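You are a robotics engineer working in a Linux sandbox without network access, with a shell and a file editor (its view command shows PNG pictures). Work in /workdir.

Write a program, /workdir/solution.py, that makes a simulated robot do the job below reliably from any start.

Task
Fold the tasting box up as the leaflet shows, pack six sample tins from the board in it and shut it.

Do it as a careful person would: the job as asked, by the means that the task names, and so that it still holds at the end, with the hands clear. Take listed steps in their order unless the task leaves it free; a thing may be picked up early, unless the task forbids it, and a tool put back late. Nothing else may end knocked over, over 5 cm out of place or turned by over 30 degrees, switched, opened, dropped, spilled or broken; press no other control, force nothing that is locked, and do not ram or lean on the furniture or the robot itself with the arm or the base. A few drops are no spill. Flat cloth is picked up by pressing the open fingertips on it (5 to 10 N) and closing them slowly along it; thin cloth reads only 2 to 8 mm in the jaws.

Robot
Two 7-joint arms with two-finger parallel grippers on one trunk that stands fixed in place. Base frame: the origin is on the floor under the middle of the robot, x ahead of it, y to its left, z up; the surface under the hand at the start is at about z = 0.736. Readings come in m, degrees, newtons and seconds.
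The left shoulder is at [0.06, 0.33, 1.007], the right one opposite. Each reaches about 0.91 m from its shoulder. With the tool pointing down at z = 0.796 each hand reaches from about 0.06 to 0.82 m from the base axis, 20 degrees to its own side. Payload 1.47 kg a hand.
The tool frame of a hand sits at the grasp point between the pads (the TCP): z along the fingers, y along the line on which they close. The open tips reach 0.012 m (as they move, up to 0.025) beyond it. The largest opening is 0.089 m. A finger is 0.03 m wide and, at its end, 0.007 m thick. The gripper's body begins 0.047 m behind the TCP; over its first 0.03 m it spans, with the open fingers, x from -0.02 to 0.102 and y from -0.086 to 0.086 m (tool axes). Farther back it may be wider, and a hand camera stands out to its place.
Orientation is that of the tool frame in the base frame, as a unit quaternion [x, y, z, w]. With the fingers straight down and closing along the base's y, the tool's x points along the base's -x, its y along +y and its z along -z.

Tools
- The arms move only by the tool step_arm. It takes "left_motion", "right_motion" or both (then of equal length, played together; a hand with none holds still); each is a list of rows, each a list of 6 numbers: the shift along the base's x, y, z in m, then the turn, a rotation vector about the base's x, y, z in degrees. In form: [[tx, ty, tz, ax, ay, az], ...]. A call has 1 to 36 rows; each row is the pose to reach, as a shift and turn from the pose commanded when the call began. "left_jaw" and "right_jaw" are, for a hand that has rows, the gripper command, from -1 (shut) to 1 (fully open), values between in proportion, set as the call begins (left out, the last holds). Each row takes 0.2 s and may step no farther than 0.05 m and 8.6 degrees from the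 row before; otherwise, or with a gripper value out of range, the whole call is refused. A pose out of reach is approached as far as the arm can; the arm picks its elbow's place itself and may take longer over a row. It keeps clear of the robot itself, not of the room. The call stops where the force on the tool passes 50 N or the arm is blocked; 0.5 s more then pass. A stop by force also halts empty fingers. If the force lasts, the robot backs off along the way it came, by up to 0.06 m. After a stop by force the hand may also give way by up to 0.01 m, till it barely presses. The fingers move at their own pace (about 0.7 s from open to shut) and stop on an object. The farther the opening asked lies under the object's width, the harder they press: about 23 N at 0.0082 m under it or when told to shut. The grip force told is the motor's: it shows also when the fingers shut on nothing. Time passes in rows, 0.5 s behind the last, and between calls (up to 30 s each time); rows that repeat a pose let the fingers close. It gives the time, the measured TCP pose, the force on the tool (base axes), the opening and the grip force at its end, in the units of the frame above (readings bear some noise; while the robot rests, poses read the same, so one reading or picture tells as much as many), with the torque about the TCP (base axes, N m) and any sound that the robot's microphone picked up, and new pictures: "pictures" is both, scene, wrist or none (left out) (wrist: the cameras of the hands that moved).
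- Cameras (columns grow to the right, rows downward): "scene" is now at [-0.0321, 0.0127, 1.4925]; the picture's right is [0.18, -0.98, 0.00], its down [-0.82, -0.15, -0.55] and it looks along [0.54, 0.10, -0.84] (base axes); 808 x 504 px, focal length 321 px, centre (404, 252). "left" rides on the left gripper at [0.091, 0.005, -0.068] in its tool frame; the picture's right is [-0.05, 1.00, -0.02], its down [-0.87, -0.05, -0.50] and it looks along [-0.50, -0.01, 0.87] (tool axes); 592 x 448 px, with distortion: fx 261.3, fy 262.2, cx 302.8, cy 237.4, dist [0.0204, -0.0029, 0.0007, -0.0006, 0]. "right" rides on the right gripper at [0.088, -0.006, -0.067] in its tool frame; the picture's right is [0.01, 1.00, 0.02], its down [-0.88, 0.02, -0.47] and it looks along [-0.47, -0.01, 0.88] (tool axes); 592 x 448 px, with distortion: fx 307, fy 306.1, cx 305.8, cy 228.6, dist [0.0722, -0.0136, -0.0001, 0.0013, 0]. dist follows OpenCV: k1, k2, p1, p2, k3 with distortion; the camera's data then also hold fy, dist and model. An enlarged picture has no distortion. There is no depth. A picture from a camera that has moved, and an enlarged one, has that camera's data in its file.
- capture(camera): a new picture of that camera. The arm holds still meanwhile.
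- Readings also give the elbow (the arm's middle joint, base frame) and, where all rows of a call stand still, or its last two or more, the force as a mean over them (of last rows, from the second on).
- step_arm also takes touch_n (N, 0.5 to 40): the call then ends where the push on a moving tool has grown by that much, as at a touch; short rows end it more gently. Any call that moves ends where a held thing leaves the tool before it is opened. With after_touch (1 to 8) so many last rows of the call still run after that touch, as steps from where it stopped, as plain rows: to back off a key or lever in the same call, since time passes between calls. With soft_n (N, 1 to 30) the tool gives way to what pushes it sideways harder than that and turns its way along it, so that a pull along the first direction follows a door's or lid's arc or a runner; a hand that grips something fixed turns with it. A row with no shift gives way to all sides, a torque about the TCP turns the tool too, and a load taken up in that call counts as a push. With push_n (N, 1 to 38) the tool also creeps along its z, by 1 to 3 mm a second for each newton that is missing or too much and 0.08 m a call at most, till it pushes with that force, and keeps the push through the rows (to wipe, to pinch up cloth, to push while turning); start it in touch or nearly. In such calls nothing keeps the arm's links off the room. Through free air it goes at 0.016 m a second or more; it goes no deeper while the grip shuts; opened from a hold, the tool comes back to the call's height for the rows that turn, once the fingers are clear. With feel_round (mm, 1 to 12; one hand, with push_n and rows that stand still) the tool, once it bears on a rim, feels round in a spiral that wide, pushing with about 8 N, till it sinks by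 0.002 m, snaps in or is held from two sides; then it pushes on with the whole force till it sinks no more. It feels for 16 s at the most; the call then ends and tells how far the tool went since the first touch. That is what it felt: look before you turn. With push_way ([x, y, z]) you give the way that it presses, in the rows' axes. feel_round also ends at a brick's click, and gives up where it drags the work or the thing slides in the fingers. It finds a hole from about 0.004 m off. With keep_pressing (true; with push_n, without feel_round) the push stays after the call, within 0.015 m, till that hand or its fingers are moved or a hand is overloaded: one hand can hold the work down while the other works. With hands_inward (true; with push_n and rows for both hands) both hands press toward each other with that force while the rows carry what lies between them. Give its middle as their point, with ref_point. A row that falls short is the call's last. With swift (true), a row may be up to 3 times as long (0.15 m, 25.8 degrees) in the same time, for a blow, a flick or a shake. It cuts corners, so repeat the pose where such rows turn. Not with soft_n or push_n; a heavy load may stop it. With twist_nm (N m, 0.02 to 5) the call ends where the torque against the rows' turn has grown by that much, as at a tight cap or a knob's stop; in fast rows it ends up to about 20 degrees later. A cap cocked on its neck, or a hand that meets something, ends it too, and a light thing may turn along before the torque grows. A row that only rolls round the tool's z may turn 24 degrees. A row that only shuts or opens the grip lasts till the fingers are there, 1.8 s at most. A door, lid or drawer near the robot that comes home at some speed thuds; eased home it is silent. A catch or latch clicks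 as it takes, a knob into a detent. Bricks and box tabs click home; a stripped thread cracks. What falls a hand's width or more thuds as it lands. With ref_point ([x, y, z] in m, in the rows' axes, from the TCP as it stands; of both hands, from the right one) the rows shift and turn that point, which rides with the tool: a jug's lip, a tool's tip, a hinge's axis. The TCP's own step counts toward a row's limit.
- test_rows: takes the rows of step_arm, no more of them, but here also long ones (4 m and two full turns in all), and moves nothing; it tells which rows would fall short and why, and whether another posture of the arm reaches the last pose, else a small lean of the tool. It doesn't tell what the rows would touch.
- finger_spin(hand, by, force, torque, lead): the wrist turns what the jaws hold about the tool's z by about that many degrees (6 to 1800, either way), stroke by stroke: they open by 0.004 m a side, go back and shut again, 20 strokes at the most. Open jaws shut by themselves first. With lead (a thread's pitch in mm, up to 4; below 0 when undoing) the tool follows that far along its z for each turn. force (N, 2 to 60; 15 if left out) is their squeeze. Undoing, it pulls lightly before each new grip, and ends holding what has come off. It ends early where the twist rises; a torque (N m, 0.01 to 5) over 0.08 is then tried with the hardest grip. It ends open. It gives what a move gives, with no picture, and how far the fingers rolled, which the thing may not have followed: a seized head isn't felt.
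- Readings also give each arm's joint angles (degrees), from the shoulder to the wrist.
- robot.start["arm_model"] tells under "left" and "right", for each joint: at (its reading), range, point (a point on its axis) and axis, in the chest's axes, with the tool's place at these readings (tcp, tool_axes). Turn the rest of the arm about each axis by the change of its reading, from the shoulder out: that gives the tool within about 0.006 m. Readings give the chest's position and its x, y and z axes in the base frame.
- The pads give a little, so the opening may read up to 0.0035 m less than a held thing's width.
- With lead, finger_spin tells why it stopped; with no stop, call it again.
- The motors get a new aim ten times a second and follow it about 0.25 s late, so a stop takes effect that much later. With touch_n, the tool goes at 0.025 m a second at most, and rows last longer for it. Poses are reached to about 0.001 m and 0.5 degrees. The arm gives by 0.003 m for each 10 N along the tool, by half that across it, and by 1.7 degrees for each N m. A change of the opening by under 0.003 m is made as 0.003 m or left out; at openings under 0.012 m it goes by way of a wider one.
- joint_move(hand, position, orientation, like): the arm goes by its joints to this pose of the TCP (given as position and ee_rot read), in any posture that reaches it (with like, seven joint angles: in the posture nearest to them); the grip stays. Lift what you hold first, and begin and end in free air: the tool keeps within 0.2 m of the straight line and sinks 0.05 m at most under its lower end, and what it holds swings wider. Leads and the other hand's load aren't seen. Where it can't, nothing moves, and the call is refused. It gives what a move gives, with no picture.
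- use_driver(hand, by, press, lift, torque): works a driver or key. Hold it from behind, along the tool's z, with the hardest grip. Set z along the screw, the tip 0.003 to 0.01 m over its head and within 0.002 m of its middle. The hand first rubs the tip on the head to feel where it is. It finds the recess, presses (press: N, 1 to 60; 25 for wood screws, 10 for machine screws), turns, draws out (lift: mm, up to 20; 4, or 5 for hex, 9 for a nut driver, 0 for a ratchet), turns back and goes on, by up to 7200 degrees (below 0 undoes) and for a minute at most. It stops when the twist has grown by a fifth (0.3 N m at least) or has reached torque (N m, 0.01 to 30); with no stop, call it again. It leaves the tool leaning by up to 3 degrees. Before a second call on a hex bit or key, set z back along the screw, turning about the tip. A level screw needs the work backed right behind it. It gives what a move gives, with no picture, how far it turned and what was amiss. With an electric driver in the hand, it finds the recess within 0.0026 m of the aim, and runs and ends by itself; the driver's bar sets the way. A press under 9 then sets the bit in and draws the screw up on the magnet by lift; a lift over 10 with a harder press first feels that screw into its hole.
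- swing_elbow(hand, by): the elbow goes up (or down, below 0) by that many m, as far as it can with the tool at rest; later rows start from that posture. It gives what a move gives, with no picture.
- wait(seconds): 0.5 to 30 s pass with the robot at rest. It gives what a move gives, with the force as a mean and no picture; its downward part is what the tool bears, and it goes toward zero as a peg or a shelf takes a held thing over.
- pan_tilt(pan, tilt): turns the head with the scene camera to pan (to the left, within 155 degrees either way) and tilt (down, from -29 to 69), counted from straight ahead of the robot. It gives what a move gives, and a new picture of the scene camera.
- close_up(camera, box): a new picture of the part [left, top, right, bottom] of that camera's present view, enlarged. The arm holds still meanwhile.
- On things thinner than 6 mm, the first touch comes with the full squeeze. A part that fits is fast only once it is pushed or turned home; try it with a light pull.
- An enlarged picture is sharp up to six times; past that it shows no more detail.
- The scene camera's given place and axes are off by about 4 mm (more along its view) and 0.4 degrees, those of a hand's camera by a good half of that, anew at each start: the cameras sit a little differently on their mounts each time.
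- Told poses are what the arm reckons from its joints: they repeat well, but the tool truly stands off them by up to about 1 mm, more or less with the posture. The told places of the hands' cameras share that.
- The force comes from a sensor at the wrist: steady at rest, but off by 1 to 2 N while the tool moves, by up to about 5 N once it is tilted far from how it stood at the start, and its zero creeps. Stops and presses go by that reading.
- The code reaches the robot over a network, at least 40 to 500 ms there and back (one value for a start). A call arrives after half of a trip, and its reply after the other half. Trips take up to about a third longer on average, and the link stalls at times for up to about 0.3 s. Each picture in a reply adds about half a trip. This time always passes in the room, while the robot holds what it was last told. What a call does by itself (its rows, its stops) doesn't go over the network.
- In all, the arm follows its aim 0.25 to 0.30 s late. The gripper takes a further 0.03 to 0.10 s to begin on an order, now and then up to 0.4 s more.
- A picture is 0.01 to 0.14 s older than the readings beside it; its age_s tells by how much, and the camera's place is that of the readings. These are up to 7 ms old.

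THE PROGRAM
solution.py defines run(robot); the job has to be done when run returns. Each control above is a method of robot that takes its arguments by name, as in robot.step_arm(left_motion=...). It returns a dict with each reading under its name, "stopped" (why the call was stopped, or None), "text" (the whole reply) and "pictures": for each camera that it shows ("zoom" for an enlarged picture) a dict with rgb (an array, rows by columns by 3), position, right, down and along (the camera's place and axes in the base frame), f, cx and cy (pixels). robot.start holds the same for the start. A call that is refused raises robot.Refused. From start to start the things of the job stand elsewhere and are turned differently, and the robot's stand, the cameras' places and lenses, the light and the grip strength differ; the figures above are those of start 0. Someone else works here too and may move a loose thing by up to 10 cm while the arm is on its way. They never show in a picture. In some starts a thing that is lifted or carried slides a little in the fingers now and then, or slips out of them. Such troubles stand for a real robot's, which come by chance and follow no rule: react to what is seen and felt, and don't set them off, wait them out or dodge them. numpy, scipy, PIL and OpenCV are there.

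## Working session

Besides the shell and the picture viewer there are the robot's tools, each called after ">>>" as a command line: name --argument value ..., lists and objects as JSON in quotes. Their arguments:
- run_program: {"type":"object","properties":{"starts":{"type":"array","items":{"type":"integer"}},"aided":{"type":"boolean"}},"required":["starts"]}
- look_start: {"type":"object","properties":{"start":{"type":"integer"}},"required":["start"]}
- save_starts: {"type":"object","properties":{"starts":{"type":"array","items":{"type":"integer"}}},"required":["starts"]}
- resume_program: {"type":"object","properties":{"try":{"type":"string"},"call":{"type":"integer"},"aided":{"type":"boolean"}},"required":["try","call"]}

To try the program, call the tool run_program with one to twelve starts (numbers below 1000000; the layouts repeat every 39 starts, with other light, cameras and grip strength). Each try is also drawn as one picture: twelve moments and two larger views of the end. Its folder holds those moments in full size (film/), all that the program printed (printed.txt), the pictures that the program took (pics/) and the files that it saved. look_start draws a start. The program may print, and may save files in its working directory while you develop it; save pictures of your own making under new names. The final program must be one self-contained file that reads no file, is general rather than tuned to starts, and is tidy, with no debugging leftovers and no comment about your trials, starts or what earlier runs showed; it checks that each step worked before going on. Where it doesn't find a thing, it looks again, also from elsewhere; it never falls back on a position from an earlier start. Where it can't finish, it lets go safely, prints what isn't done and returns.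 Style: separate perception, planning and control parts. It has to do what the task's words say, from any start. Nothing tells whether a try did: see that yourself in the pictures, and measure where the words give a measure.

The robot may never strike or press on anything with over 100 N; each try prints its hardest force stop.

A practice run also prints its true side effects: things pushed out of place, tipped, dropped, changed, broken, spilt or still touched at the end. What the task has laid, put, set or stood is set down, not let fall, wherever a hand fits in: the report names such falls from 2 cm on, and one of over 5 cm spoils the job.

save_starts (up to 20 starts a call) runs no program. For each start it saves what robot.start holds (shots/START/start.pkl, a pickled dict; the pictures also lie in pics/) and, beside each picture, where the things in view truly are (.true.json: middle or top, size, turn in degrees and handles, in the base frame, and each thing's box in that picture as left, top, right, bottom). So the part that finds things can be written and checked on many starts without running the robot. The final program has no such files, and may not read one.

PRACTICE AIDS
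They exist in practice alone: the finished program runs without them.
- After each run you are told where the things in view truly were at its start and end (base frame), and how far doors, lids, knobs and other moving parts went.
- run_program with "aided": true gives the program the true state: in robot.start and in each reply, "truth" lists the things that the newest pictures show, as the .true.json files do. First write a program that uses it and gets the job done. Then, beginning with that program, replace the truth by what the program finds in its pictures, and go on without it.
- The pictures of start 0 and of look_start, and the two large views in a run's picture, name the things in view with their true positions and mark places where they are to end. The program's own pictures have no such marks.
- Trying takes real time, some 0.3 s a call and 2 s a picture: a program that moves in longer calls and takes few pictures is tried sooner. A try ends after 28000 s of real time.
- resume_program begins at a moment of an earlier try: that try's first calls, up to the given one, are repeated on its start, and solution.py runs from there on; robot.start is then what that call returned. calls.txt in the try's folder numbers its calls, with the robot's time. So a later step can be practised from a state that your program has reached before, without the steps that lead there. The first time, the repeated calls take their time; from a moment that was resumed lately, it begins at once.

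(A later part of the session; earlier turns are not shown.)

```bash
cd /workdir && cat src/d_control.py src/c_planning.py
```

```text
# ======================================================================================
# Control: the arms
# ======================================================================================

OUT_OF_REACH = "the pose is out of reach"


class Arm:
    """One arm's readings and the pose it was last sent to."""

    PARKS = {1: (540, 520, 1045), -1: (570, -380, 1045)}
    POSTURE = np.array([-20, 10, 5, 90, 0, 85, 0])

    def __init__(self, rig, side):
        self.rig, self.name, self.side, self.error = rig, SIDES[side], side, np.zeros(3)
        self.aim, self.shutting = self.pose, False

    def _read(self, key):
        return np.array(self.rig.state[f"{self.name}_{key}"], float)

    @property
    def pose(self):
        return Pose(self._read("position") * 1000 - self.error, Rotation.from_quat(self._read("ee_rot")).as_matrix())

    @property
    def force(self):
        return self._read("ft_force")

    @property
    def gap(self):
        return float(self._read("finger_gap")) * 1000

    @property
    def tip_height(self):
        return self.pose.p[2] + (finger_points(self.gap) @ self.pose.R[2]).min()

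    @property
    def laden(self):
        """Whether the fingers were shut on something as thick as a tin."""
        return self.shutting and self.gap > 15

    @property
    def joints(self):
        return self._read("joint angles")

    @property
    def twisted(self):
        """Whether the shoulder or the wrist has flipped over, which leaves it little range."""
        return self.joints[1] < 0 and abs(self.joints[0]) > 115 or abs(self.joints[4]) > 100

    def wrist(self, pose):
        return pose.p - 247 * pose.R[:, 2] - SHOULDERS[self.side]

    def solids(self):
        """Convex solids that hold the hand and the forearm."""
        def block(xs, half_width, zs):
            return np.array([(x, y, z) for x in xs for y in (-half_width, half_width) for z in zs])

        (p, R), gap = self.pose, self.gap
        hand = [np.vstack([block((-21, 21), gap / 2 + 19, (-20, 30)), block((-24, 24), 58 + 0.41 * gap, (-25, -50))]),
                block((-64, 45), 72, (-45, -160)), block((40, 122), 35, (-50, -130)), block((-70, 70), 70, (-160, -310))]
        joint = block((-75, 75), 75, (-60, 60))
        return [p + part @ R.T for part in hand] + [np.vstack([joint + p - 247 * R[:, 2], joint + self._read("elbow") * 1000])]

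    def shifted(self, shift):
        return Pose(self.aim.p + shift, self.aim.R)

    def correct(self, error):
        """Take a steady error out of the arm's readings."""
        self.error, self.aim = self.error + error, self.shifted(-error)

    def go(self, *way, gap=None, **options):
        return self.rig.move({self: way}, {} if gap is None else {self: gap}, **options)

    def rise(self, height, **options):
        """Straight up into free air, where the measured pose is the commanded one."""
        if self.aim.p[2] < height - 1:
            stop = self.go(self.shifted(Z * (height - self.aim.p[2])), **options)
            self.aim = self.pose
            return stop
        return None

    def swing(self, goal):
        """Poses to the goal that turn the hand the way round which its last joint allows."""
        def split(R):
            axis = np.cross(-Z, R[:, 2])
            size = np.linalg.norm(axis)
            tilt = axis / max(size, 1e-9) * np.arctan2(size, -R[2, 2])
            return tilt, bearing(Rotation.from_rotvec(-tilt).apply(R[:, 0]))

        (tilt0, yaw0), (tilt1, yaw1) = split(self.aim.R), split(goal.R)
        roll = self.joints[6] * self.side - (bearing(self.wrist(goal)) - bearing(self.wrist(self.aim)))
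        change = wrap(yaw1 - yaw0 + roll) - roll
        return [Pose(self.aim.p + (goal.p - self.aim.p) * k,
                     Rotation.from_rotvec(tilt0 + (tilt1 - tilt0) * k).as_matrix()
                     @ turn(Z, yaw0 + change * k) @ attitude(U))
                for k in np.linspace(0, 1, int(abs(change) / 20) + 2)[1:]]

    def fly(self, goal, gap):
        stop = self.go(*self.swing(goal), gap=gap, step=60, angle=21, swift=True)
        self.aim = self.pose
        if stop not in (None, OUT_OF_REACH):
            raise Failure(f"the {self.name} hand met something on its way")
        return stop

    def park(self, height):
        """Out of the scene camera's view, where the joints can also be sorted out with little motion."""
        goal = Pose(np.array(self.PARKS[self.side], float), attitude(U))
        if np.linalg.norm(goal.p - self.aim.p) > 10:
            self.rise(height)
            self.fly(goal, 0)
        for swivel in (0, 15, -15, 30):
            if np.abs(self.joints - self.POSTURE).max() > 70:
                with suppress(self.rig.robot.Refused):
                    like = self.POSTURE + swivel * np.array([-1, 0, 1, 0, 0, 0, 0])
                    self.rig.take(self.rig.robot.joint_move(hand=self.name, position=(goal.p / 1000).tolist(), like=like.tolist(),
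                                                            orientation=Rotation.from_matrix(goal.R).as_quat().tolist()))
                    self.aim = self.pose

    def travel(self, goal, height, gap=None):
        """Up to a safe height and across to above the goal; again from its parking place if the arm arrives twisted."""
        above = Pose(np.append(goal.p[:2], max(height, goal.p[2])), goal.R)
        self.rise(height)
        if self.fly(above, gap) or self.twisted:
            self.park(height + 60)
            if self.fly(above, gap):
                raise Failure(f"the {self.name} hand cannot reach its place")


class Rig:
    """Both arms: turns ways through poses into rows."""

    ROWS = 36

    def __init__(self, robot):
        self.robot, self.state, self.clicks = robot, robot.start, 0
        self.left, self.right = Arm(self, 1), Arm(self, -1)
        self.arms = (self.left, self.right)

    def other(self, arm):
        return self.right if arm is self.left else self.left

    def solids(self):
        return self.left.solids() + self.right.solids()

    def take(self, reply):
        self.state = reply
        self.clicks += sum(line.count("click") for line in reply["text"].splitlines() if "heard" in line)

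    def wait(self, seconds):
        self.take(self.robot.wait(seconds=seconds))

    def _rows(self, ways, step, angle):
        rows, last = {arm: [] for arm in ways}, [arm.aim for arm in ways]
        for poses in zip(*ways.values()):
            legs = [(b.p - a.p, turn_between(a.R, b.R)) for a, b in zip(last, poses)]
            size = max(max(np.linalg.norm(d) / step, np.linalg.norm(w) / angle) for d, w in legs)
            for k in np.linspace(0, 1, max(1, int(np.ceil(size - 1e-6))) + 1)[1:]:
                for arm, a, (d, w) in zip(ways, last, legs):
                    rows[arm].append(Pose(a.p + d * k, rotation(w * k) @ a.R))
            last = poses
        return rows

    def move(self, ways, gaps=None, step=40, angle=8, laden=False, patience=6, **options):
        """Move the given arms together, each through its list of poses. Gives what stopped them, if anything."""
        rows, jaws = self._rows(ways, step, angle), {}
        for arm, gap in (gaps or {}).items():
            jaws[f"{arm.name}_jaw"], arm.shutting = float(np.clip(gap / OPEN * 2 - 1, -1, 1)), gap == 0
        motions = {f"{arm.name}_motion": [[*((q.p - arm.aim.p) / 1000).tolist(), *turn_between(arm.aim.R, q.R).tolist()]
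                                          for q in poses[:self.ROWS]] for arm, poses in rows.items()}
        self.take(self.robot.step_arm(**motions, **jaws, **options))
        stop, short = self.state["stopped"], re.search(r"out of reach.*?row (\d+)", self.state["text"])
        for arm, poses in rows.items():
            arm.aim = arm.pose if stop or short else poses[:self.ROWS][-1]
        # Card that was only leaning on both fingers also stops a call when it comes free.
        freed = stop and not laden and re.search(r"row (\d+).*held thing left", stop)
        if stop and not freed:
            return stop
        done = min(int(freed[1]), len(poses) - 1) if freed else int(short[1]) if short else self.ROWS
        if done >= len(poses) or not patience:
            return OUT_OF_REACH if short else stop
        return self.move({arm: poses[done:] for arm, poses in rows.items()}, None, step, angle, laden, patience - 1, **options)


# ======================================================================================
# Planning: where the box is to lie
# ======================================================================================

SHOULDERS = {1: np.array([60, 330, 1007.0]), -1: np.array([60, -330, 1007.0])}
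WRIST_REACH = 700
WRIST_NEAREST_X = 235

Needs = namedtuple("Needs", "left_wrist right_wrist clear supported")


def border(*corners):
    """Closely spaced points round a polygon."""
    corners = np.array(corners, float)
    return np.vstack([np.linspace(a, b, int(np.linalg.norm(b - a) / 25) + 1, endpoint=False)
                      for a, b in zip(corners, np.roll(corners, -1, 0))])


BLANK_RIM = border(*mirrored((-172, 82), (-124, 134), (224, 122), (286, 66)))
TRAY_RIM = border(*mirrored((-71, 88), (123, 88), (150, 122), (224, 122), (286, 66)))

TRAY_WORK = Needs(left_wrist=mirrored((12, 198), (215, 120)),
                  right_wrist=[(-52, 10), *mirrored((-165, 125), (-230, 120))],
                  clear=np.vstack([BLANK_RIM, BLANK_RIM / 2, border((-197, -20), (-197, 50)), border((-40, -180), (110, -180))]),
                  supported=[(12, 145), (-185, 35), (200, 60)])
LID_WORK = Needs(left_wrist=mirrored((197, 185), (350, 25)),
                 right_wrist=[*mirrored((31, 40)), (76, 86)],
                 clear=np.vstack([TRAY_RIM, TRAY_RIM / 2, border((-95, -45), (-95, 25)), border((150, -170), (300, -170))]),
                 supported=[(197, 132), (-60, 75), (300, 25)])


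def spread(poses, points):
    """Points of the box frame for each of many (x, y, yaw) poses of the box."""
    places = (poses[:, :2] @ (1, 1j))[:, None] + np.exp(1j * np.radians(poses[:, 2:])) * (np.asarray(points) @ (1, 1j))
    return np.stack([places.real, places.imag], -1)


def reach_margin(wrists, side):
    spare = WRIST_REACH - np.linalg.norm(wrists - SHOULDERS[side][:2], axis=-1)
    return np.minimum(spare, wrists[..., 0] - WRIST_NEAREST_X)


def margins(poses, needs, table):
    """For each pose of the box, the least room to spare while the work is done there."""
    return np.nan_to_num(np.hstack([reach_margin(spread(poses, needs.left_wrist), 1),
                                    reach_margin(spread(poses, needs.right_wrist), -1),
                                    TABLE.at(table.clear, spread(poses, needs.clear)),
                                    TABLE.at(table.inside, spread(poses, needs.supported))]), nan=-999).min(1)


def better_place(box, needs, table, slack):
    """The (x, y, yaw) to which the box should go for the work, or None if that gains no more than the slack."""
    poses = np.vstack([[*box.origin[:2], box.yaw], np.mgrid[380:640:6, 0:420:6, 55:101:5].reshape(3, -1).T])
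    margin = np.concatenate([margins(part, needs, table) for part in np.array_split(poses, 8)])
    merit = np.minimum(margin, 25) - 0.2 * np.abs(poses[:, 2] - 85) - 0.01 * np.linalg.norm(poses[:, :2] - (480, 130), axis=1)
    best = merit[1:].argmax() + 1
    if margin[best] < -25:
        raise Failure("there is no room to work on the box")
    return None if 52 < box.yaw < 103 and margin[0] > min(margin[best], 18) - slack else poses[best]


class Grip(namedtuple("Grip", "side spot may_lean")):
    """Where a hand takes hold to slide the box."""

    def lean(self, distance):
        """How far the hand leans toward its shoulder at this distance from it: for reach, yet with the wrist bent."""
        return np.interp(distance, [230, 780], [-18, 33]) * self.may_lean


DRAG_SPOTS = {-1: {"floor": (0, 0), "inner wall": (-138, 0), "left front ear": (-92, 78), "right front ear": (-92, -78)},
              1: {"tuck": (258, 0), "left wing": (203, 85), "right wing": (203, -85), "left back ear": (90, 85)}}

Slide = namedtuple("Slide", "grips frames cost")


def distance_to_arm(points, wrists, side):
    arm, points = wrists - SHOULDERS[side][:2], points - SHOULDERS[side][:2]
    share = np.clip((points * arm).sum(1) / (arm * arm).sum(1), 0, 1)
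    return np.linalg.norm(points - share[:, None] * arm, axis=1)


def plan_slide(box, goal, grips, table):
    """How the box gets to the goal clear of other things, with the grips in reach and the arms apart."""
    start = np.array([*box.origin[:2], box.yaw])
    rim = TRAY_RIM if box.has_tray else BLANK_RIM

    def poses(detour):
        corners = [start, start + (*detour[:2], 0), goal + (*detour[2:], 0), goal]
        return np.vstack([np.linspace(a, b, count + 1)[1:] for a, b, count in zip(corners, corners[1:], (3, 20, 3))])

    def cost(detour):
        path, wrists = poses(detour), {}
        outline = spread(path, rim)
        spare = [TABLE.at(table.clear, outline).min(1) - 25, TABLE.at(table.inside, outline).min(1) + 50,
                 outline[..., 0].min(1) - 190]
        for grip in grips:
            tip = spread(path, [grip.spot])[:, 0]
            away = tip - SHOULDERS[grip.side][:2]
            distance = np.linalg.norm(away, axis=1, keepdims=True)
            wrists[grip.side] = tip - 272 * sin(grip.lean(distance)) * away / distance
            spare += [2 * (reach_margin(wrists[grip.side], grip.side) - 15), 2 * (TABLE.at(table.inside, tip) - 40)]
        spare += [distance_to_arm(wrists[-side], wrists[side], side) - 180 for side in wrists if -side in wrists]
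        return (np.minimum(np.nan_to_num(spare, nan=-200), 0) ** 2).sum() + 0.02 * detour @ detour

    detour = np.zeros(4)
    if np.linalg.norm((goal - start) * (1, 1, 4)) > 60:
        detour = optimize.minimize(cost, detour, method="Powell", options={"direc": 20 * np.eye(4), "xtol": 0.05, "ftol": 0.01}).x
    path = np.vstack([start, poses(detour)])
    gone = np.append(0, np.linalg.norm(np.diff(path, axis=0) * (1, 1, 4), axis=1).cumsum())
    path = np.transpose([np.interp(sweep(0, gone[-1], 16), gone, values) for values in path.T])
    return Slide(grips, [Frame((x, y, box.level), yaw) for x, y, yaw in path], cost(detour))


def plan_drag(box, goal, table):
    """A slide with both hands on panels that lie flat. Small panels far apart turn the blank best."""
    flat = [name for name, slab in zip(PANELS, box.slabs()) if slab[:, 2].max() < box.level + 8]
    choices = [[Grip(side, spot, True) for name, spot in DRAG_SPOTS[side].items() if name in flat] for side in (-1, 1)]
    return min((plan_slide(box, goal, grips, table) for grips in product(*choices)),
               key=lambda slide: slide.cost - 10 * np.linalg.norm(np.subtract(*[grip.spot for grip in slide.grips])))
```

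```bash
cd /workdir && sed -n 1,330p src/e_job.py
```

```text
# ======================================================================================
# Control: the job
# ======================================================================================

class Job:
    """The steps of the job. The box lies with its lid to the left, and its front toward the tins."""

    GAZES = ((18, 53), (0, 48), (35, 58))

    def __init__(self, robot):
        self.robot, self.rig = robot, Rig(robot)
        self.left, self.right = self.rig.arms
        self.eyes = Eyes(robot, self.rig.solids)
        self.box = Box((500, 150, 738), 90)
        self.gaze = self.holding = self.anchor = self.stands = None

    # ---- moving in the box frame

    def go(self, arm, *way, **options):
        """Move through poses of the box frame; a stop on the way is a failure unless a touch was sought."""
        stopped = arm.go(*[self.box.pose(pose) for pose in way], **options)
        if stopped and "touch_n" not in options:
            raise Failure(f"the {arm.name} hand was stopped: {stopped}")
        return stopped

    def safe(self, height):
        """A level at this height over the table, or higher while the tray is tilted up."""
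        return self.box.level + height + (80 if self.box.base == "lid" else 0)

    def hover(self, arm, pose, gap=None, height=105):
        arm.travel(self.box.pose(pose), self.safe(height), gap)

    def approach(self, arm, pose, gap, height=105):
        """Come down on a pose from above, after a last look at the box."""
        self.hover(arm, pose, gap, height)
        self.relocate(strictly=self.holding is None)
        self.go(arm, raised(pose, 4), pose, step=12)

    def grip(self, arm, gap):
        arm.go(arm.aim, gap=gap)

    def force(self, arm):
        return arm.force @ self.box.R

    def stand_by(self, arm):
        if self.holding and self.holding[0] is arm:
            self.holding = None
        self.hover(arm, standby_pose(self.box, arm.side))

    def note_hold(self, arm, *spot):
        self.holding, self.anchor = (arm, *spot), arm.pose.p

    def hold(self, arm, u, v, lean=35):
        """Pin the card to the table with shut fingers."""
        if self.holding != (arm, u, v):
            self.stand_by(self.rig.other(arm))
            self.holding = None
            self.approach(arm, hold_pose(arm.side, u, v, lean), 0)
            self.note_hold(arm, u, v)
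            arm.go(*[arm.aim] * 5, push_n=34, soft_n=1, keep_pressing=True, push_way=[0, 0, -1])
            arm.aim, self.box = arm.pose, self.box.laid_on("lid" if u > BACK_WALL.crease[0] else "floor")
            self.relocate(strictly=True)

    def let_go(self):
        """Open what is pinched or caught and lift both hands off, the one that holds the box last."""
        last = self.holding[0] if self.holding else self.right
        for arm in (self.rig.other(last), last):
            if 1.5 < arm.gap < 19:
                self.grip(arm, arm.gap + 20)
            if arm.gap > 1.5 and arm.rise(self.safe(85), touch_n=8):
                self.grip(arm, OPEN)
            arm.rise(self.safe(125))
        self.holding = None

    def park(self, *arms):
        for arm in arms:
            arm.park(self.safe(170))

    # ---- looking

    def survey(self):
        """With the hands out of the way, map the table and find the box on it."""
        self.let_go()
        self.park(*self.rig.arms)
        for gaze in self.GAZES:
            if gaze != self.gaze:
                self.robot.pan_tilt(pan=gaze[0], tilt=gaze[1])
                self.gaze = gaze
            try:
                self.box = self.eyes.survey(self.box)
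                return
            except Failure as trouble:
                print(f"{trouble}; looking again")
        raise Failure("the box was not found")

    def relocate(self, strictly=False):
        """Follow the box's small shifts. A hand that holds it tells most of them, as it goes along."""
        if self.holding:
            place = self.holding[0].pose.p
            self.box, self.anchor = self.box.moved(*(place - self.anchor)[:2], 0), place
        found = self.eyes.track(self.box, 6 if self.holding else 12)
        if found is None and strictly:
            raise Failure("the box is not where it was")
        self.box = found or self.box

    def check_raised(self, name, least):
        self.box = self.eyes.best_fold(self.box, [{name: angle} for angle in range(0, 111, 5)])
        if self.box.folds[name] < least:
            raise Failure(f"the {name} stands at only {self.box.folds[name]} degrees")

    def look_down(self, arm, point, camera):
        """A picture by a hand's camera, with the fingertips at a point of the box frame."""
        self.hover(arm, placed(point, attitude(camera)), OPEN)
        self.rig.wait(0.5)
        return self.eyes.view(arm.name)

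    def touch_level(self, arm):
        """The table's height, as this arm feels it through the blank."""
        pose = drag_pose(self.box, Grip(arm.side, (0, 0), True))
        self.approach(arm, raised(pose, 28), 0)
        if not self.go(arm, raised(pose, -25), touch_n=5):
            raise Failure("the table was not felt")
        arm.go(*[arm.aim] * 5, push_n=6, push_way=[0, 0, -1])
        arm.aim, level = arm.pose, arm.tip_height - CARD
        self.relocate(strictly=True)
        self.park(arm)
        return level

    def feel_table(self):
        self.survey()
        self.box = self.box.at(np.append(self.box.origin[:2], self.touch_level(self.right)), self.box.yaw)
        self.survey()
        self.left.correct(Z * (self.touch_level(self.left) - self.box.level))

    def calibrate(self):
        """Look at the blank with all cameras, those of the hands from two opposite sides."""
        self.make_room(TRAY_WORK, (30, 40, 50, 60))
        views = [self.eyes.outline(self.box).view]
        for arm, u, way in ((self.left, 110, U), (self.right, -120, V)):
            views += [self.look_down(arm, u * U + 30 * camera + 150 * Z, camera) for camera in (-way, way)]
            self.stand_by(arm)
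        before = self.box
        self.relocate(strictly=True)
        if np.linalg.norm(self.box.origin - before.origin) > 2:
            raise Failure("the blank was moved")
        self.box, error = self.eyes.calibrate(before, views)
        self.left.correct(error)

    # ---- placing the box

    def make_room(self, needs, slacks=(8, 11, 14, 18, 22, 30)):
        """Bring the box to where both hands can work on it."""
        for slack in slacks:
            self.survey()
            goal = better_place(self.box, needs, self.eyes.table, slack)
            if goal is None:
                return
            if self.box.has_tray:
                self.carry(goal)
            else:
                self.drag(goal)
        raise Failure("the box did not get to where it can be worked on")

    def drag(self, goal):
        """Slide the blank under the fingertips of both hands."""
        slide = plan_drag(self.box, goal, self.eyes.table)
        grips = dict(zip((self.right, self.left), slide.grips))

        def move(frames, heights, step):
            ways = {arm: [frame.pose(raised(drag_pose(frame, grip), z)) for frame in frames]
                    for (arm, grip), z in zip(grips.items(), heights)}
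            if self.rig.move(ways, step=step):
                raise Failure("the blank did not slide")

        for arm, grip in grips.items():
            self.hover(arm, drag_pose(self.box, grip), 0)
        self.relocate(strictly=True)
        move([self.box], (6, 6), 20)
        heights = np.array([-4.0, -4.0])
        stages = [([self.box], 3)] * 2 + [(slide.frames[k:k + 4], 20) for k in range(0, len(slide.frames), 4)]
        for frames, step in stages:
            move(frames, heights, step)
            if min(arm.tip_height for arm in grips) < self.box.level + CARD / 3:
                return
            heights -= [(15 - arm.force[2]) / 4 for arm in grips]
        self.rig.move({arm: [arm.shifted(np.clip(arm.aim.p - arm.pose.p, -10, 10) * (1, 1, 0))] for arm in grips})

    def pinch_front(self, v):
        self.approach(self.right, pinch_pose(v), 30)
        self.grip(self.right, 0)
        if not 4 < self.right.gap < 14:
            raise Failure("the front wall is not between the fingers")
        self.note_hold(self.right)

    def carry(self, goal):
        """Slide the finished tray by its front wall."""
        self.rock_onto("floor")
        slide = plan_slide(self.box, goal, [Grip(-1, (-66, 0), False)], self.eyes.table)
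        self.pinch_front(0)
        self.right.go(*[frame.pose(pinch_pose(0)) for frame in slide.frames], laden=True)

    def tilt_tray(self, tilts):
        """Take the tray by a side and turn it about the back wall's crease, through the given angles."""
        arm = self.right
        self.approach(arm, side_pose(tilts[0]), 26)
        self.grip(arm, 0)
        if not 1 < arm.gap < 6:
            raise Failure("the side is not between the fingers")
        self.go(arm, *[side_pose(tilt) for tilt in tilts])
        self.grip(arm, 26)

    def rock_onto(self, base):
        """Once its back wall is creased, the box rests either on its floor or on its lid."""
        if self.box.base != base:
            self.holding = None
            tilts = sweep(-1, self.box.folds["back wall"] + self.box.folds["lid"], 5)
            self.tilt_tray(tilts if base == "lid" else tilts[::-1])
            self.box = self.box.laid_on(base)
            self.stand_by(self.right)
            self.relocate(strictly=True)

    # ---- folding

    def lift_edge(self, arm, flap, top):
        """Press a finger pad on the cut edge of a flat flap, take it up by friction and let it spring back."""
        for squeeze, sink in ((12, 0.2), (14, 0.9), (16, 0.2)):
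            self.approach(arm, edge_pose(flap, 0, -5, 5), EDGE_GAP)
            arm.aim, unloaded = arm.pose, self.force(arm)
            self.go(arm, edge_pose(flap, 0, -4, -1), step=3)
            height = self.box.where(arm.pose)[2] - edge_pose(flap, 0, 0, 0).p[2] - sink
            bite = [(0, -4), (0, -1), (0, 2), (0, 4), (0, 5), (2, 6), (4, 7), (7, 8)]
            self.go(arm, *[edge_pose(flap, angle, depth, height) for angle, depth in bite])
            depth = 8 + np.clip((squeeze - (self.force(arm) - unloaded) @ flap.out) / 1.4, -1, 5)
            self.go(arm, *[edge_pose(flap, angle, depth, height) for angle in sweep(8, 36, 5)])
            if (self.force(arm) - unloaded) @ flap.out > 2:
                lack = np.clip((arm.aim.p - arm.pose.p)[2] + 2, 0, 4)
                way = [raised(edge_pose(flap, angle, depth, height), lack) for angle in (*sweep(40, top, 5), top, top)]
                self.go(arm, *way, raised(edge_pose(flap, top, -12, 0), 8))
                return
        raise Failure("the flap slips off the finger")

    def keep_bent(self, arm, pose, seconds):
        """A crease sets while it is held. The arm gives under the load, so it is sent on by what it lacks."""
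        for _ in range(round(seconds / 1.5)):
            lack = np.clip(self.box.pose(pose).p - arm.pose.p, -5, 5)
            arm.go(*[arm.shifted(lack * (np.linalg.norm(arm.force) < 25))] * 4)

    def crease(self, name, flap, peak, dwell):
        """Lift a flap, and bend it so far over that it springs back to where it is wanted."""
        arm, way = self.left, bend_way(flap, peak)
        if self.box.folds[name] < 15:
            self.lift_edge(arm, flap, 52)
            self.box = self.box.bent({name: rest_angle(52)})
        else:
            self.hover(arm, way[0], HOOK_GAP)
        self.relocate()
        self.go(arm, *way, gap=HOOK_GAP, step=15)
        self.keep_bent(arm, push_pose(flap, peak - 3, 4), dwell)
        self.go(arm, *ease_way(flap, peak))
        ears = [ear for ear, panel in PANELS.items() if panel.parent == name]
        self.box = self.box.bent({name: rest_angle(peak) + dwell, **dict.fromkeys(ears, -35)})
        self.stand_by(arm)
        self.relocate()
        self.check_raised(name, 45)

    def fold_side(self, sign):
        self.hold(self.right, -25, -45 * sign)
        self.crease(f"{SIDES[sign]} side", Flap(12, 86.5 * sign, sign * V, 48.2), 163, 6)

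    def fold_ear(self, arm, sign, end, peak=163):
        """Swing an ear of an upright side in, far enough for it to stay at a right angle."""
        def way(*angles):
            return [ear_pose(sign, end, angle) for angle in angles]

        self.approach(arm, *way(-58), 0, 95)
        if self.go(arm, *way(*sweep(-45, 60, 13)), touch_n=8):
            raise Failure("the ear is stuck")
        self.go(arm, *way(*sweep(72, peak, 13), *[peak] * 5, *sweep(peak - 18, 76, 20)), raised(*way(76), 55))
        self.box = self.box.bent({f"{SIDES[sign]} {'back' if end > 0 else 'front'} ear": 88})

    def fold_back_ear(self, sign):
        self.hold(self.right, -25, 45)
        self.fold_ear(self.left, sign, 1)

    def fold_front_ear(self, sign):
        self.hold(self.left, 45, 0)
        self.fold_ear(self.right, sign, -1)
        self.relocate()
        self.go(self.right, *nudge_way(sign))

    def fold_front_wall(self):
        arm, ways = self.right, front_up_way()
        self.hold(self.left, 45, 0)
        if self.box.folds["rim"] + self.box.folds["inner wall"] < 12:
            self.lift_edge(arm, Flap(-119.5, 0, -U, 49.5), 58)
            self.box = self.box.bent({"rim": 4, "inner wall": 15})
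        else:
            self.hover(arm, ways[0][0], HOOK_GAP, 130)
        self.relocate()
        for way in ways:
            self.go(arm, *way, gap=HOOK_GAP, step=20)
        self.box = self.box.bent(FRONT_STATES["creased"])
        arm.rise(arm.aim.p[2] + 35)
        self.stand_by(arm)
        if self.front_state() == "flat":
            raise Failure("the front wall still lies flat")

    def front_state(self):
        self.box = self.eyes.best_fold(self.box, FRONT_STATES.values())
        return next(state for state, folds in FRONT_STATES.items() if folds.items() <= self.box.folds.items())

    def roll_front_wall(self, way, gap):
        """Roll the inner wall over the ears, let the rim's crease set and squeeze the wall home."""
        arm = self.right
        self.hover(arm, way[0], gap, 135)
        self.go(arm, *way, step=15)
        self.keep_bent(arm, way[-1], 4.5)
        self.go(arm, *lock_way(), step=6, gap=LOCK_GAP)
        self.rig.wait(5)
        self.go(arm, inner_pad_pose(-47, 6, 0, 25), gap=25)
        for _ in range(3):
            self.go(arm, *[inner_pad_pose(-59, 6, 0, 12)] * 3, step=4, gap=0)
            home = arm.gap < 13
            self.go(arm, *[wipe_pose(-60, 11)] * 2, gap=max(WIPE_GAP, arm.gap + 7))
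            if home:
                return
        raise Failure("the inner wall did not go home")

    def wipe_tabs(self):
        """The inner finger pushes the inner wall over the slots and drags its tabs down into them."""
```

```bash
cd /workdir && sed -n 330,600p src/e_job.py
```

```text
        """The inner finger pushes the inner wall over the slots and drags its tabs down into them."""
        arm = self.right
        for u in (-68, -70, -72):
            self.go(arm, wipe_pose(-57, 14), wipe_pose(u, 14), step=3, gap=WIPE_GAP)
            self.go(arm, *[wipe_pose(u, 5)] * 3, wipe_pose(-57, 5), step=1.5)
            if self.rig.clicks >= 2:
                break
        self.go(arm, inner_pad_pose(-52, 7, 0, 32), gap=32)

    def press_rim(self, v):
        """Shut fingers press the rim down, ever harder, till it lies level."""
        self.approach(self.right, rim_pose(v, 56), 0, 90)
        for z in (44, 41, 38, 35, 32):
            self.go(self.right, *[rim_pose(v, z)] * 2, step=2)
            if self.right.force[2] > 18:
                return

    def lock_front_wall(self):
        """Bring the inner wall down behind the front wall and press its tabs into their slots."""
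        arm = self.right
        self.hold(self.left, 45, 0)
        state = self.front_state()
        if state == "down":
            self.approach(arm, pinch_pose(FRONT_V), 32)
        else:
            self.relocate()
            self.roll_front_wall(*((reroll_way(), REROLL_GAP) if state == "curled" else (roll_way(), ROLL_GAP)))
        self.wipe_tabs()
        if self.rig.clicks < 2:
            self.stand_by(arm)
            if self.front_state() != "down":
                raise Failure("the inner wall sprang out again")
        self.box = self.box.squared([*FRONT_STATES["down"], "left side", "right side", "left front ear", "right front ear"])
        for v in (FRONT_V, 47, -47):
            self.press_rim(v)
            if self.rig.clicks >= 2:
                return
        self.stand_by(arm)
        self.front_state()
        raise Failure("the tabs did not click into their slots")

    def fold_back_wall(self):
        """With the back wall pinned down, tilt the tray till a finger gets under it, then push it up square."""
        arm, way = self.right, tray_up_way()
        self.hold(self.left, 100, 0, 45)
        if self.box.folds["back wall"] < 18:
            self.tilt_tray([*sweep(self.box.folds["back wall"], 53, 7), *[53] * 20, *sweep(53, 21, 7)])
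            self.box = self.box.bent(LID_STATES["lifted"])
        self.hover(arm, way[0], 0)
        self.check_raised("back wall", 15)
        self.go(arm, *way, step=20)
        self.rig.wait(6)
        self.go(arm, *way[::-1], step=20)
        self.box = self.box.bent(LID_STATES["raised"])
        self.stand_by(arm)
        self.check_raised("back wall", 35)

    def hold_lid(self, v):
        self.rock_onto("lid")
        self.hold(self.right, 150, v, 26)

    def fold_wing(self, sign):
        self.hold_lid(-40 * sign)
        self.crease(f"{SIDES[sign]} wing", Flap(197, 82.3 * sign, sign * V, 39.6), 162, 5)

    def fold_tuck(self):
        """The front flap is left standing out a little: its spring is what holds the lid shut."""
        self.hold_lid(40)
        self.crease("tuck", Flap(245, -25, U, 41), 143, 0)

    # ---- packing

    def pack(self):
        """Fill the free places in the box, and look at it and the table again whenever something is amiss."""
        missed = []

        def misses(tin):
            return sum(apart(tin, place) < 15 for place in missed)

        for _ in range(14):
            sights, slots = self.look_for_tins(), self.box.world(SLOTS)
            tins = self.standing_tins(*sights)
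            if sum(self.box.has_room_at(tin) for tin in tins) == len(SLOTS):
                return
            tins = [tin for tin in tins if misses(tin) < 2]
            fallen = len(tins) < len(SLOTS) and next((tin for tin in self.fallen_tins(sights, tins) if misses(tin[0]) < 3), None)
            if fallen:
                missed += [] if self.rescue(*fallen, tins) else [fallen[0]]
                continue
            packed = [tin for tin in tins if min(apart(tin, slot) for slot in slots) < 7]
            loose = sorted((tin for tin in tins if min(apart(tin, slot) for slot in slots) >= 7), key=self.box.beyond_walls)
            if not loose:
                raise Failure(f"only {len(packed)} tins were found")
            while loose and len(packed) < len(SLOTS):
                tin = loose.pop(0)
                slot = emptiest(slots, packed + loose, 42)
                if not self.transfer(tin, slot, packed + loose):
                    missed.append(tin)
                    break
                packed.append(slot)
        raise Failure("the tins did not all get into the box")

    def look_for_tins(self):
        """Pictures of the box from above and of the table, each with the rectangle to be searched in it."""
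        self.park(self.left)
        above = self.look_down(self.right, 25 * U + 150 * Z, -U)
        self.park(self.right)
        self.relocate(strictly=True)
        corners = np.array([(x, y, self.box.level + 30) for x, y in product(*TIN_AREA.T)])
        return (above, self.box.origin[:2] - 150, self.box.origin[:2] + 150), (self.eyes.zoom(corners, 0), *TIN_AREA)

    def standing_tins(self, above, around):
        inside = [tin for tin in self.eyes.tins(*above, self.box) if self.box.holds(tin)]
        outside = [tin for tin in self.eyes.tins(*around, self.box) if not self.box.holds(tin) and in_reach(tin)]
        self.stands = self.stands or sorted(outside, key=self.box.beyond_walls, reverse=True)
        return inside + outside

    def transfer(self, tin, slot, others):
        """Move an upright tin to a place in the box, after a close look at it."""
        grasp = plan_grasp(tin, Z, others, self.box, self.eyes.table)
        self.right.travel(grasp.at(tin), self.box.level + 115, grasp.gap)
        rings = find_rings(self.eyes.view(self.right.name), tin[:2] - 36, tin[:2] + 36, tin[2] + TIN_HEIGHT / 2)
        return bool(rings) and self.move_tin(grasp.at(np.append(rings[0], tin[2])), grasp.gap, slot_pose(self.box, slot), 88)

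    def fallen_tins(self, sights, standing):
        """The middle and the axis of each tin that is not among the standing ones, from looks at it from three sides."""
        glints, known = [glint for sight in sights for glint in self.eyes.glints(*sight, self.box)], list(standing)
        for _, place in sorted(glints, key=lambda glint: -glint[0]):
            if in_reach(place) and all(apart(place, other) > 24 for other in known):
                known.append(place)
                views = [self.look_down(self.right, *look) for look in looks_round(self.box, place)]
                found = TinFit(views, standing).pose(place)
                if found:
                    yield found

    def rescue(self, middle, axis, others):
        """Stand a fallen tin on the board again; if it is upright after all, pack it."""
        grasp = plan_grasp(middle, axis, others, self.box, self.eyes.table)
        if axis[2] > 0.95:
            goal = slot_pose(self.box, emptiest(self.box.world(SLOTS), others, 42))
        else:
            stand = emptiest(self.stands or [middle], others, 70)
            self.stands.sort(key=lambda other: other is stand)
            goal = righting_pose(self.box, stand, grasp, axis)
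        self.right.travel(grasp.at(middle), self.box.level + 115, grasp.gap)
        return self.move_tin(grasp.at(middle), grasp.gap, goal, 110)

    def move_tin(self, source, gap, goal, height):
        """Grip the tin below the hand, carry it at this height and set it down. If it cannot get there, it is put back."""
        arm = self.right
        if not arm.go(raised(source, 50), raised(source, 26), step=12) and not arm.go(source, touch_n=8):
            self.grip(arm, 0)
        if not arm.laden:
            self.grip(arm, gap)
            return False
        try:
            if not self.bear(goal, height):
                return False
            self.relocate(strictly=True)
            return self.set_down(goal)
        finally:
            if self.bear(source, height):
                self.set_down(source)
            if arm.shutting and not arm.laden:
                print("a tin slipped out of the fingers; looking for it")

    def bear(self, pose, height):
        """Carry the held tin to above a pose. Tells whether it is still held."""
        arm, above = self.right, Pose(np.append(pose.p[:2], self.box.level + height), pose.R)
        if arm.laden:
            arm.rise(above.p[2], laden=True)
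        return arm.laden and not arm.go(*arm.swing(above), step=30, laden=True)

    def set_down(self, pose):
        arm = self.right
        arm.go(raised(pose, 26), step=12, laden=True)
        if not arm.laden:
            return False
        arm.go(raised(pose, -5), touch_n=4, laden=True)
        self.grip(arm, arm.gap + 8)
        return arm.pose.p[2] < pose.p[2] + 8

    # ---- shutting

    def shut(self):
        """The left hand swings the lid down while the right one steers its front flap in."""
        left, right = self.left, self.right
        self.approach(right, front_tip_pose(-68, 52), 0)
        self.go(right, front_tip_pose(-68, 44), step=4)
        self.note_hold(right)
        way = lid_up_way()
        self.hover(left, way[0], 0, 170)
        self.relocate()
        self.go(left, *way, step=30)
        self.go(left, lid_pose(90, 12, 65), *[lid_pose(90, a, 62 + a / 5, 49 - 0.27 * a) for a in sweep(15, 54, 6)], step=15)
        left.go(*[left.aim] * 3, gap=STRADDLE_GAP)
        self.go(left, straddle_pose(52, 6), straddle_pose(58, 4), straddle_pose(58), step=12)
        self.box = self.box.bent({"back wall": 89, "lid": 58})
        self.go(right, front_tip_pose(-70, 56), front_tip_pose(-105, 60), front_tip_pose(-100, 118), tuck_pose(58, 30), step=15)
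        self.go(right, *[tuck_pose(58, tuck) for tuck in sweep(40, 112, 10)])
        steps = [(61, 112), (64, 112), (67, 112), (70, 113), (72, 113), (74, 113), (76, 111), (78, 108)]
        self.rig.move({left: [self.box.pose(straddle_pose(lid)) for lid, _ in steps],
                       right: [self.box.pose(tuck_pose(lid, tuck)) for lid, tuck in steps]})
        self.go(right, front_tip_pose(-75, 58), front_tip_pose(-110, 62), step=10)
        self.go(left, *[straddle_pose(lid) for lid in sweep(80, 96, 2)])
        self.rig.wait(4)
        left.go(left.shifted(55 * Z), step=5)
        self.box = self.box.bent({**LID_STATES["shut"], "tuck": 88})
        self.let_go()
        self.park(left, right)
        self.rig.wait(3)
        self.check_raised("lid", 85)

    # ---- the whole

    def attempt(self, needs, step, *args):
        """Do a step; where it fails, free the hands, see to the box's place and try again."""
        for tries_left in (3, 2, 1, 0):
            try:
                if tries_left < 3 and needs:
                    self.make_room(needs)
                return step(*args)
            except Failure as trouble:
                if not tries_left:
                    raise
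                print(f"{trouble}; trying again")

    def steps(self):
        """The job's parts, each with its steps and the room that these need."""
        tray = [(None, self.feel_table), (None, self.calibrate), (None, self.make_room, TRAY_WORK),
                *[(TRAY_WORK, self.fold_side, sign) for sign in (1, -1)],
                *[(TRAY_WORK, self.fold_back_ear, sign) for sign in (-1, 1)],
                *[(TRAY_WORK, self.fold_front_ear, sign) for sign in (1, -1)],
                (TRAY_WORK, self.fold_front_wall), (TRAY_WORK, self.lock_front_wall)]
        lid = [(None, self.make_room, LID_WORK), (LID_WORK, self.fold_back_wall),
               *[(LID_WORK, self.fold_wing, sign) for sign in (1, -1)],
               (LID_WORK, self.fold_tuck), (LID_WORK, self.rock_onto, "floor")]
        return {"folding the box": tray + lid, "packing the tins": [(LID_WORK, self.pack)],
                "shutting the lid": [(LID_WORK, self.shut)]}


def run(robot):
    job = Job(robot)
    parts = job.steps()
    try:
        for part, steps in list(parts.items()):
            for step in steps:
                job.attempt(*step)
            del parts[part]
        print("The box is folded, packed and shut.")
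    except (Failure, robot.Refused) as trouble:
        print(f"Gave up: {trouble}. Not done: {', '.join(parts)}.")
        job.let_go()
```

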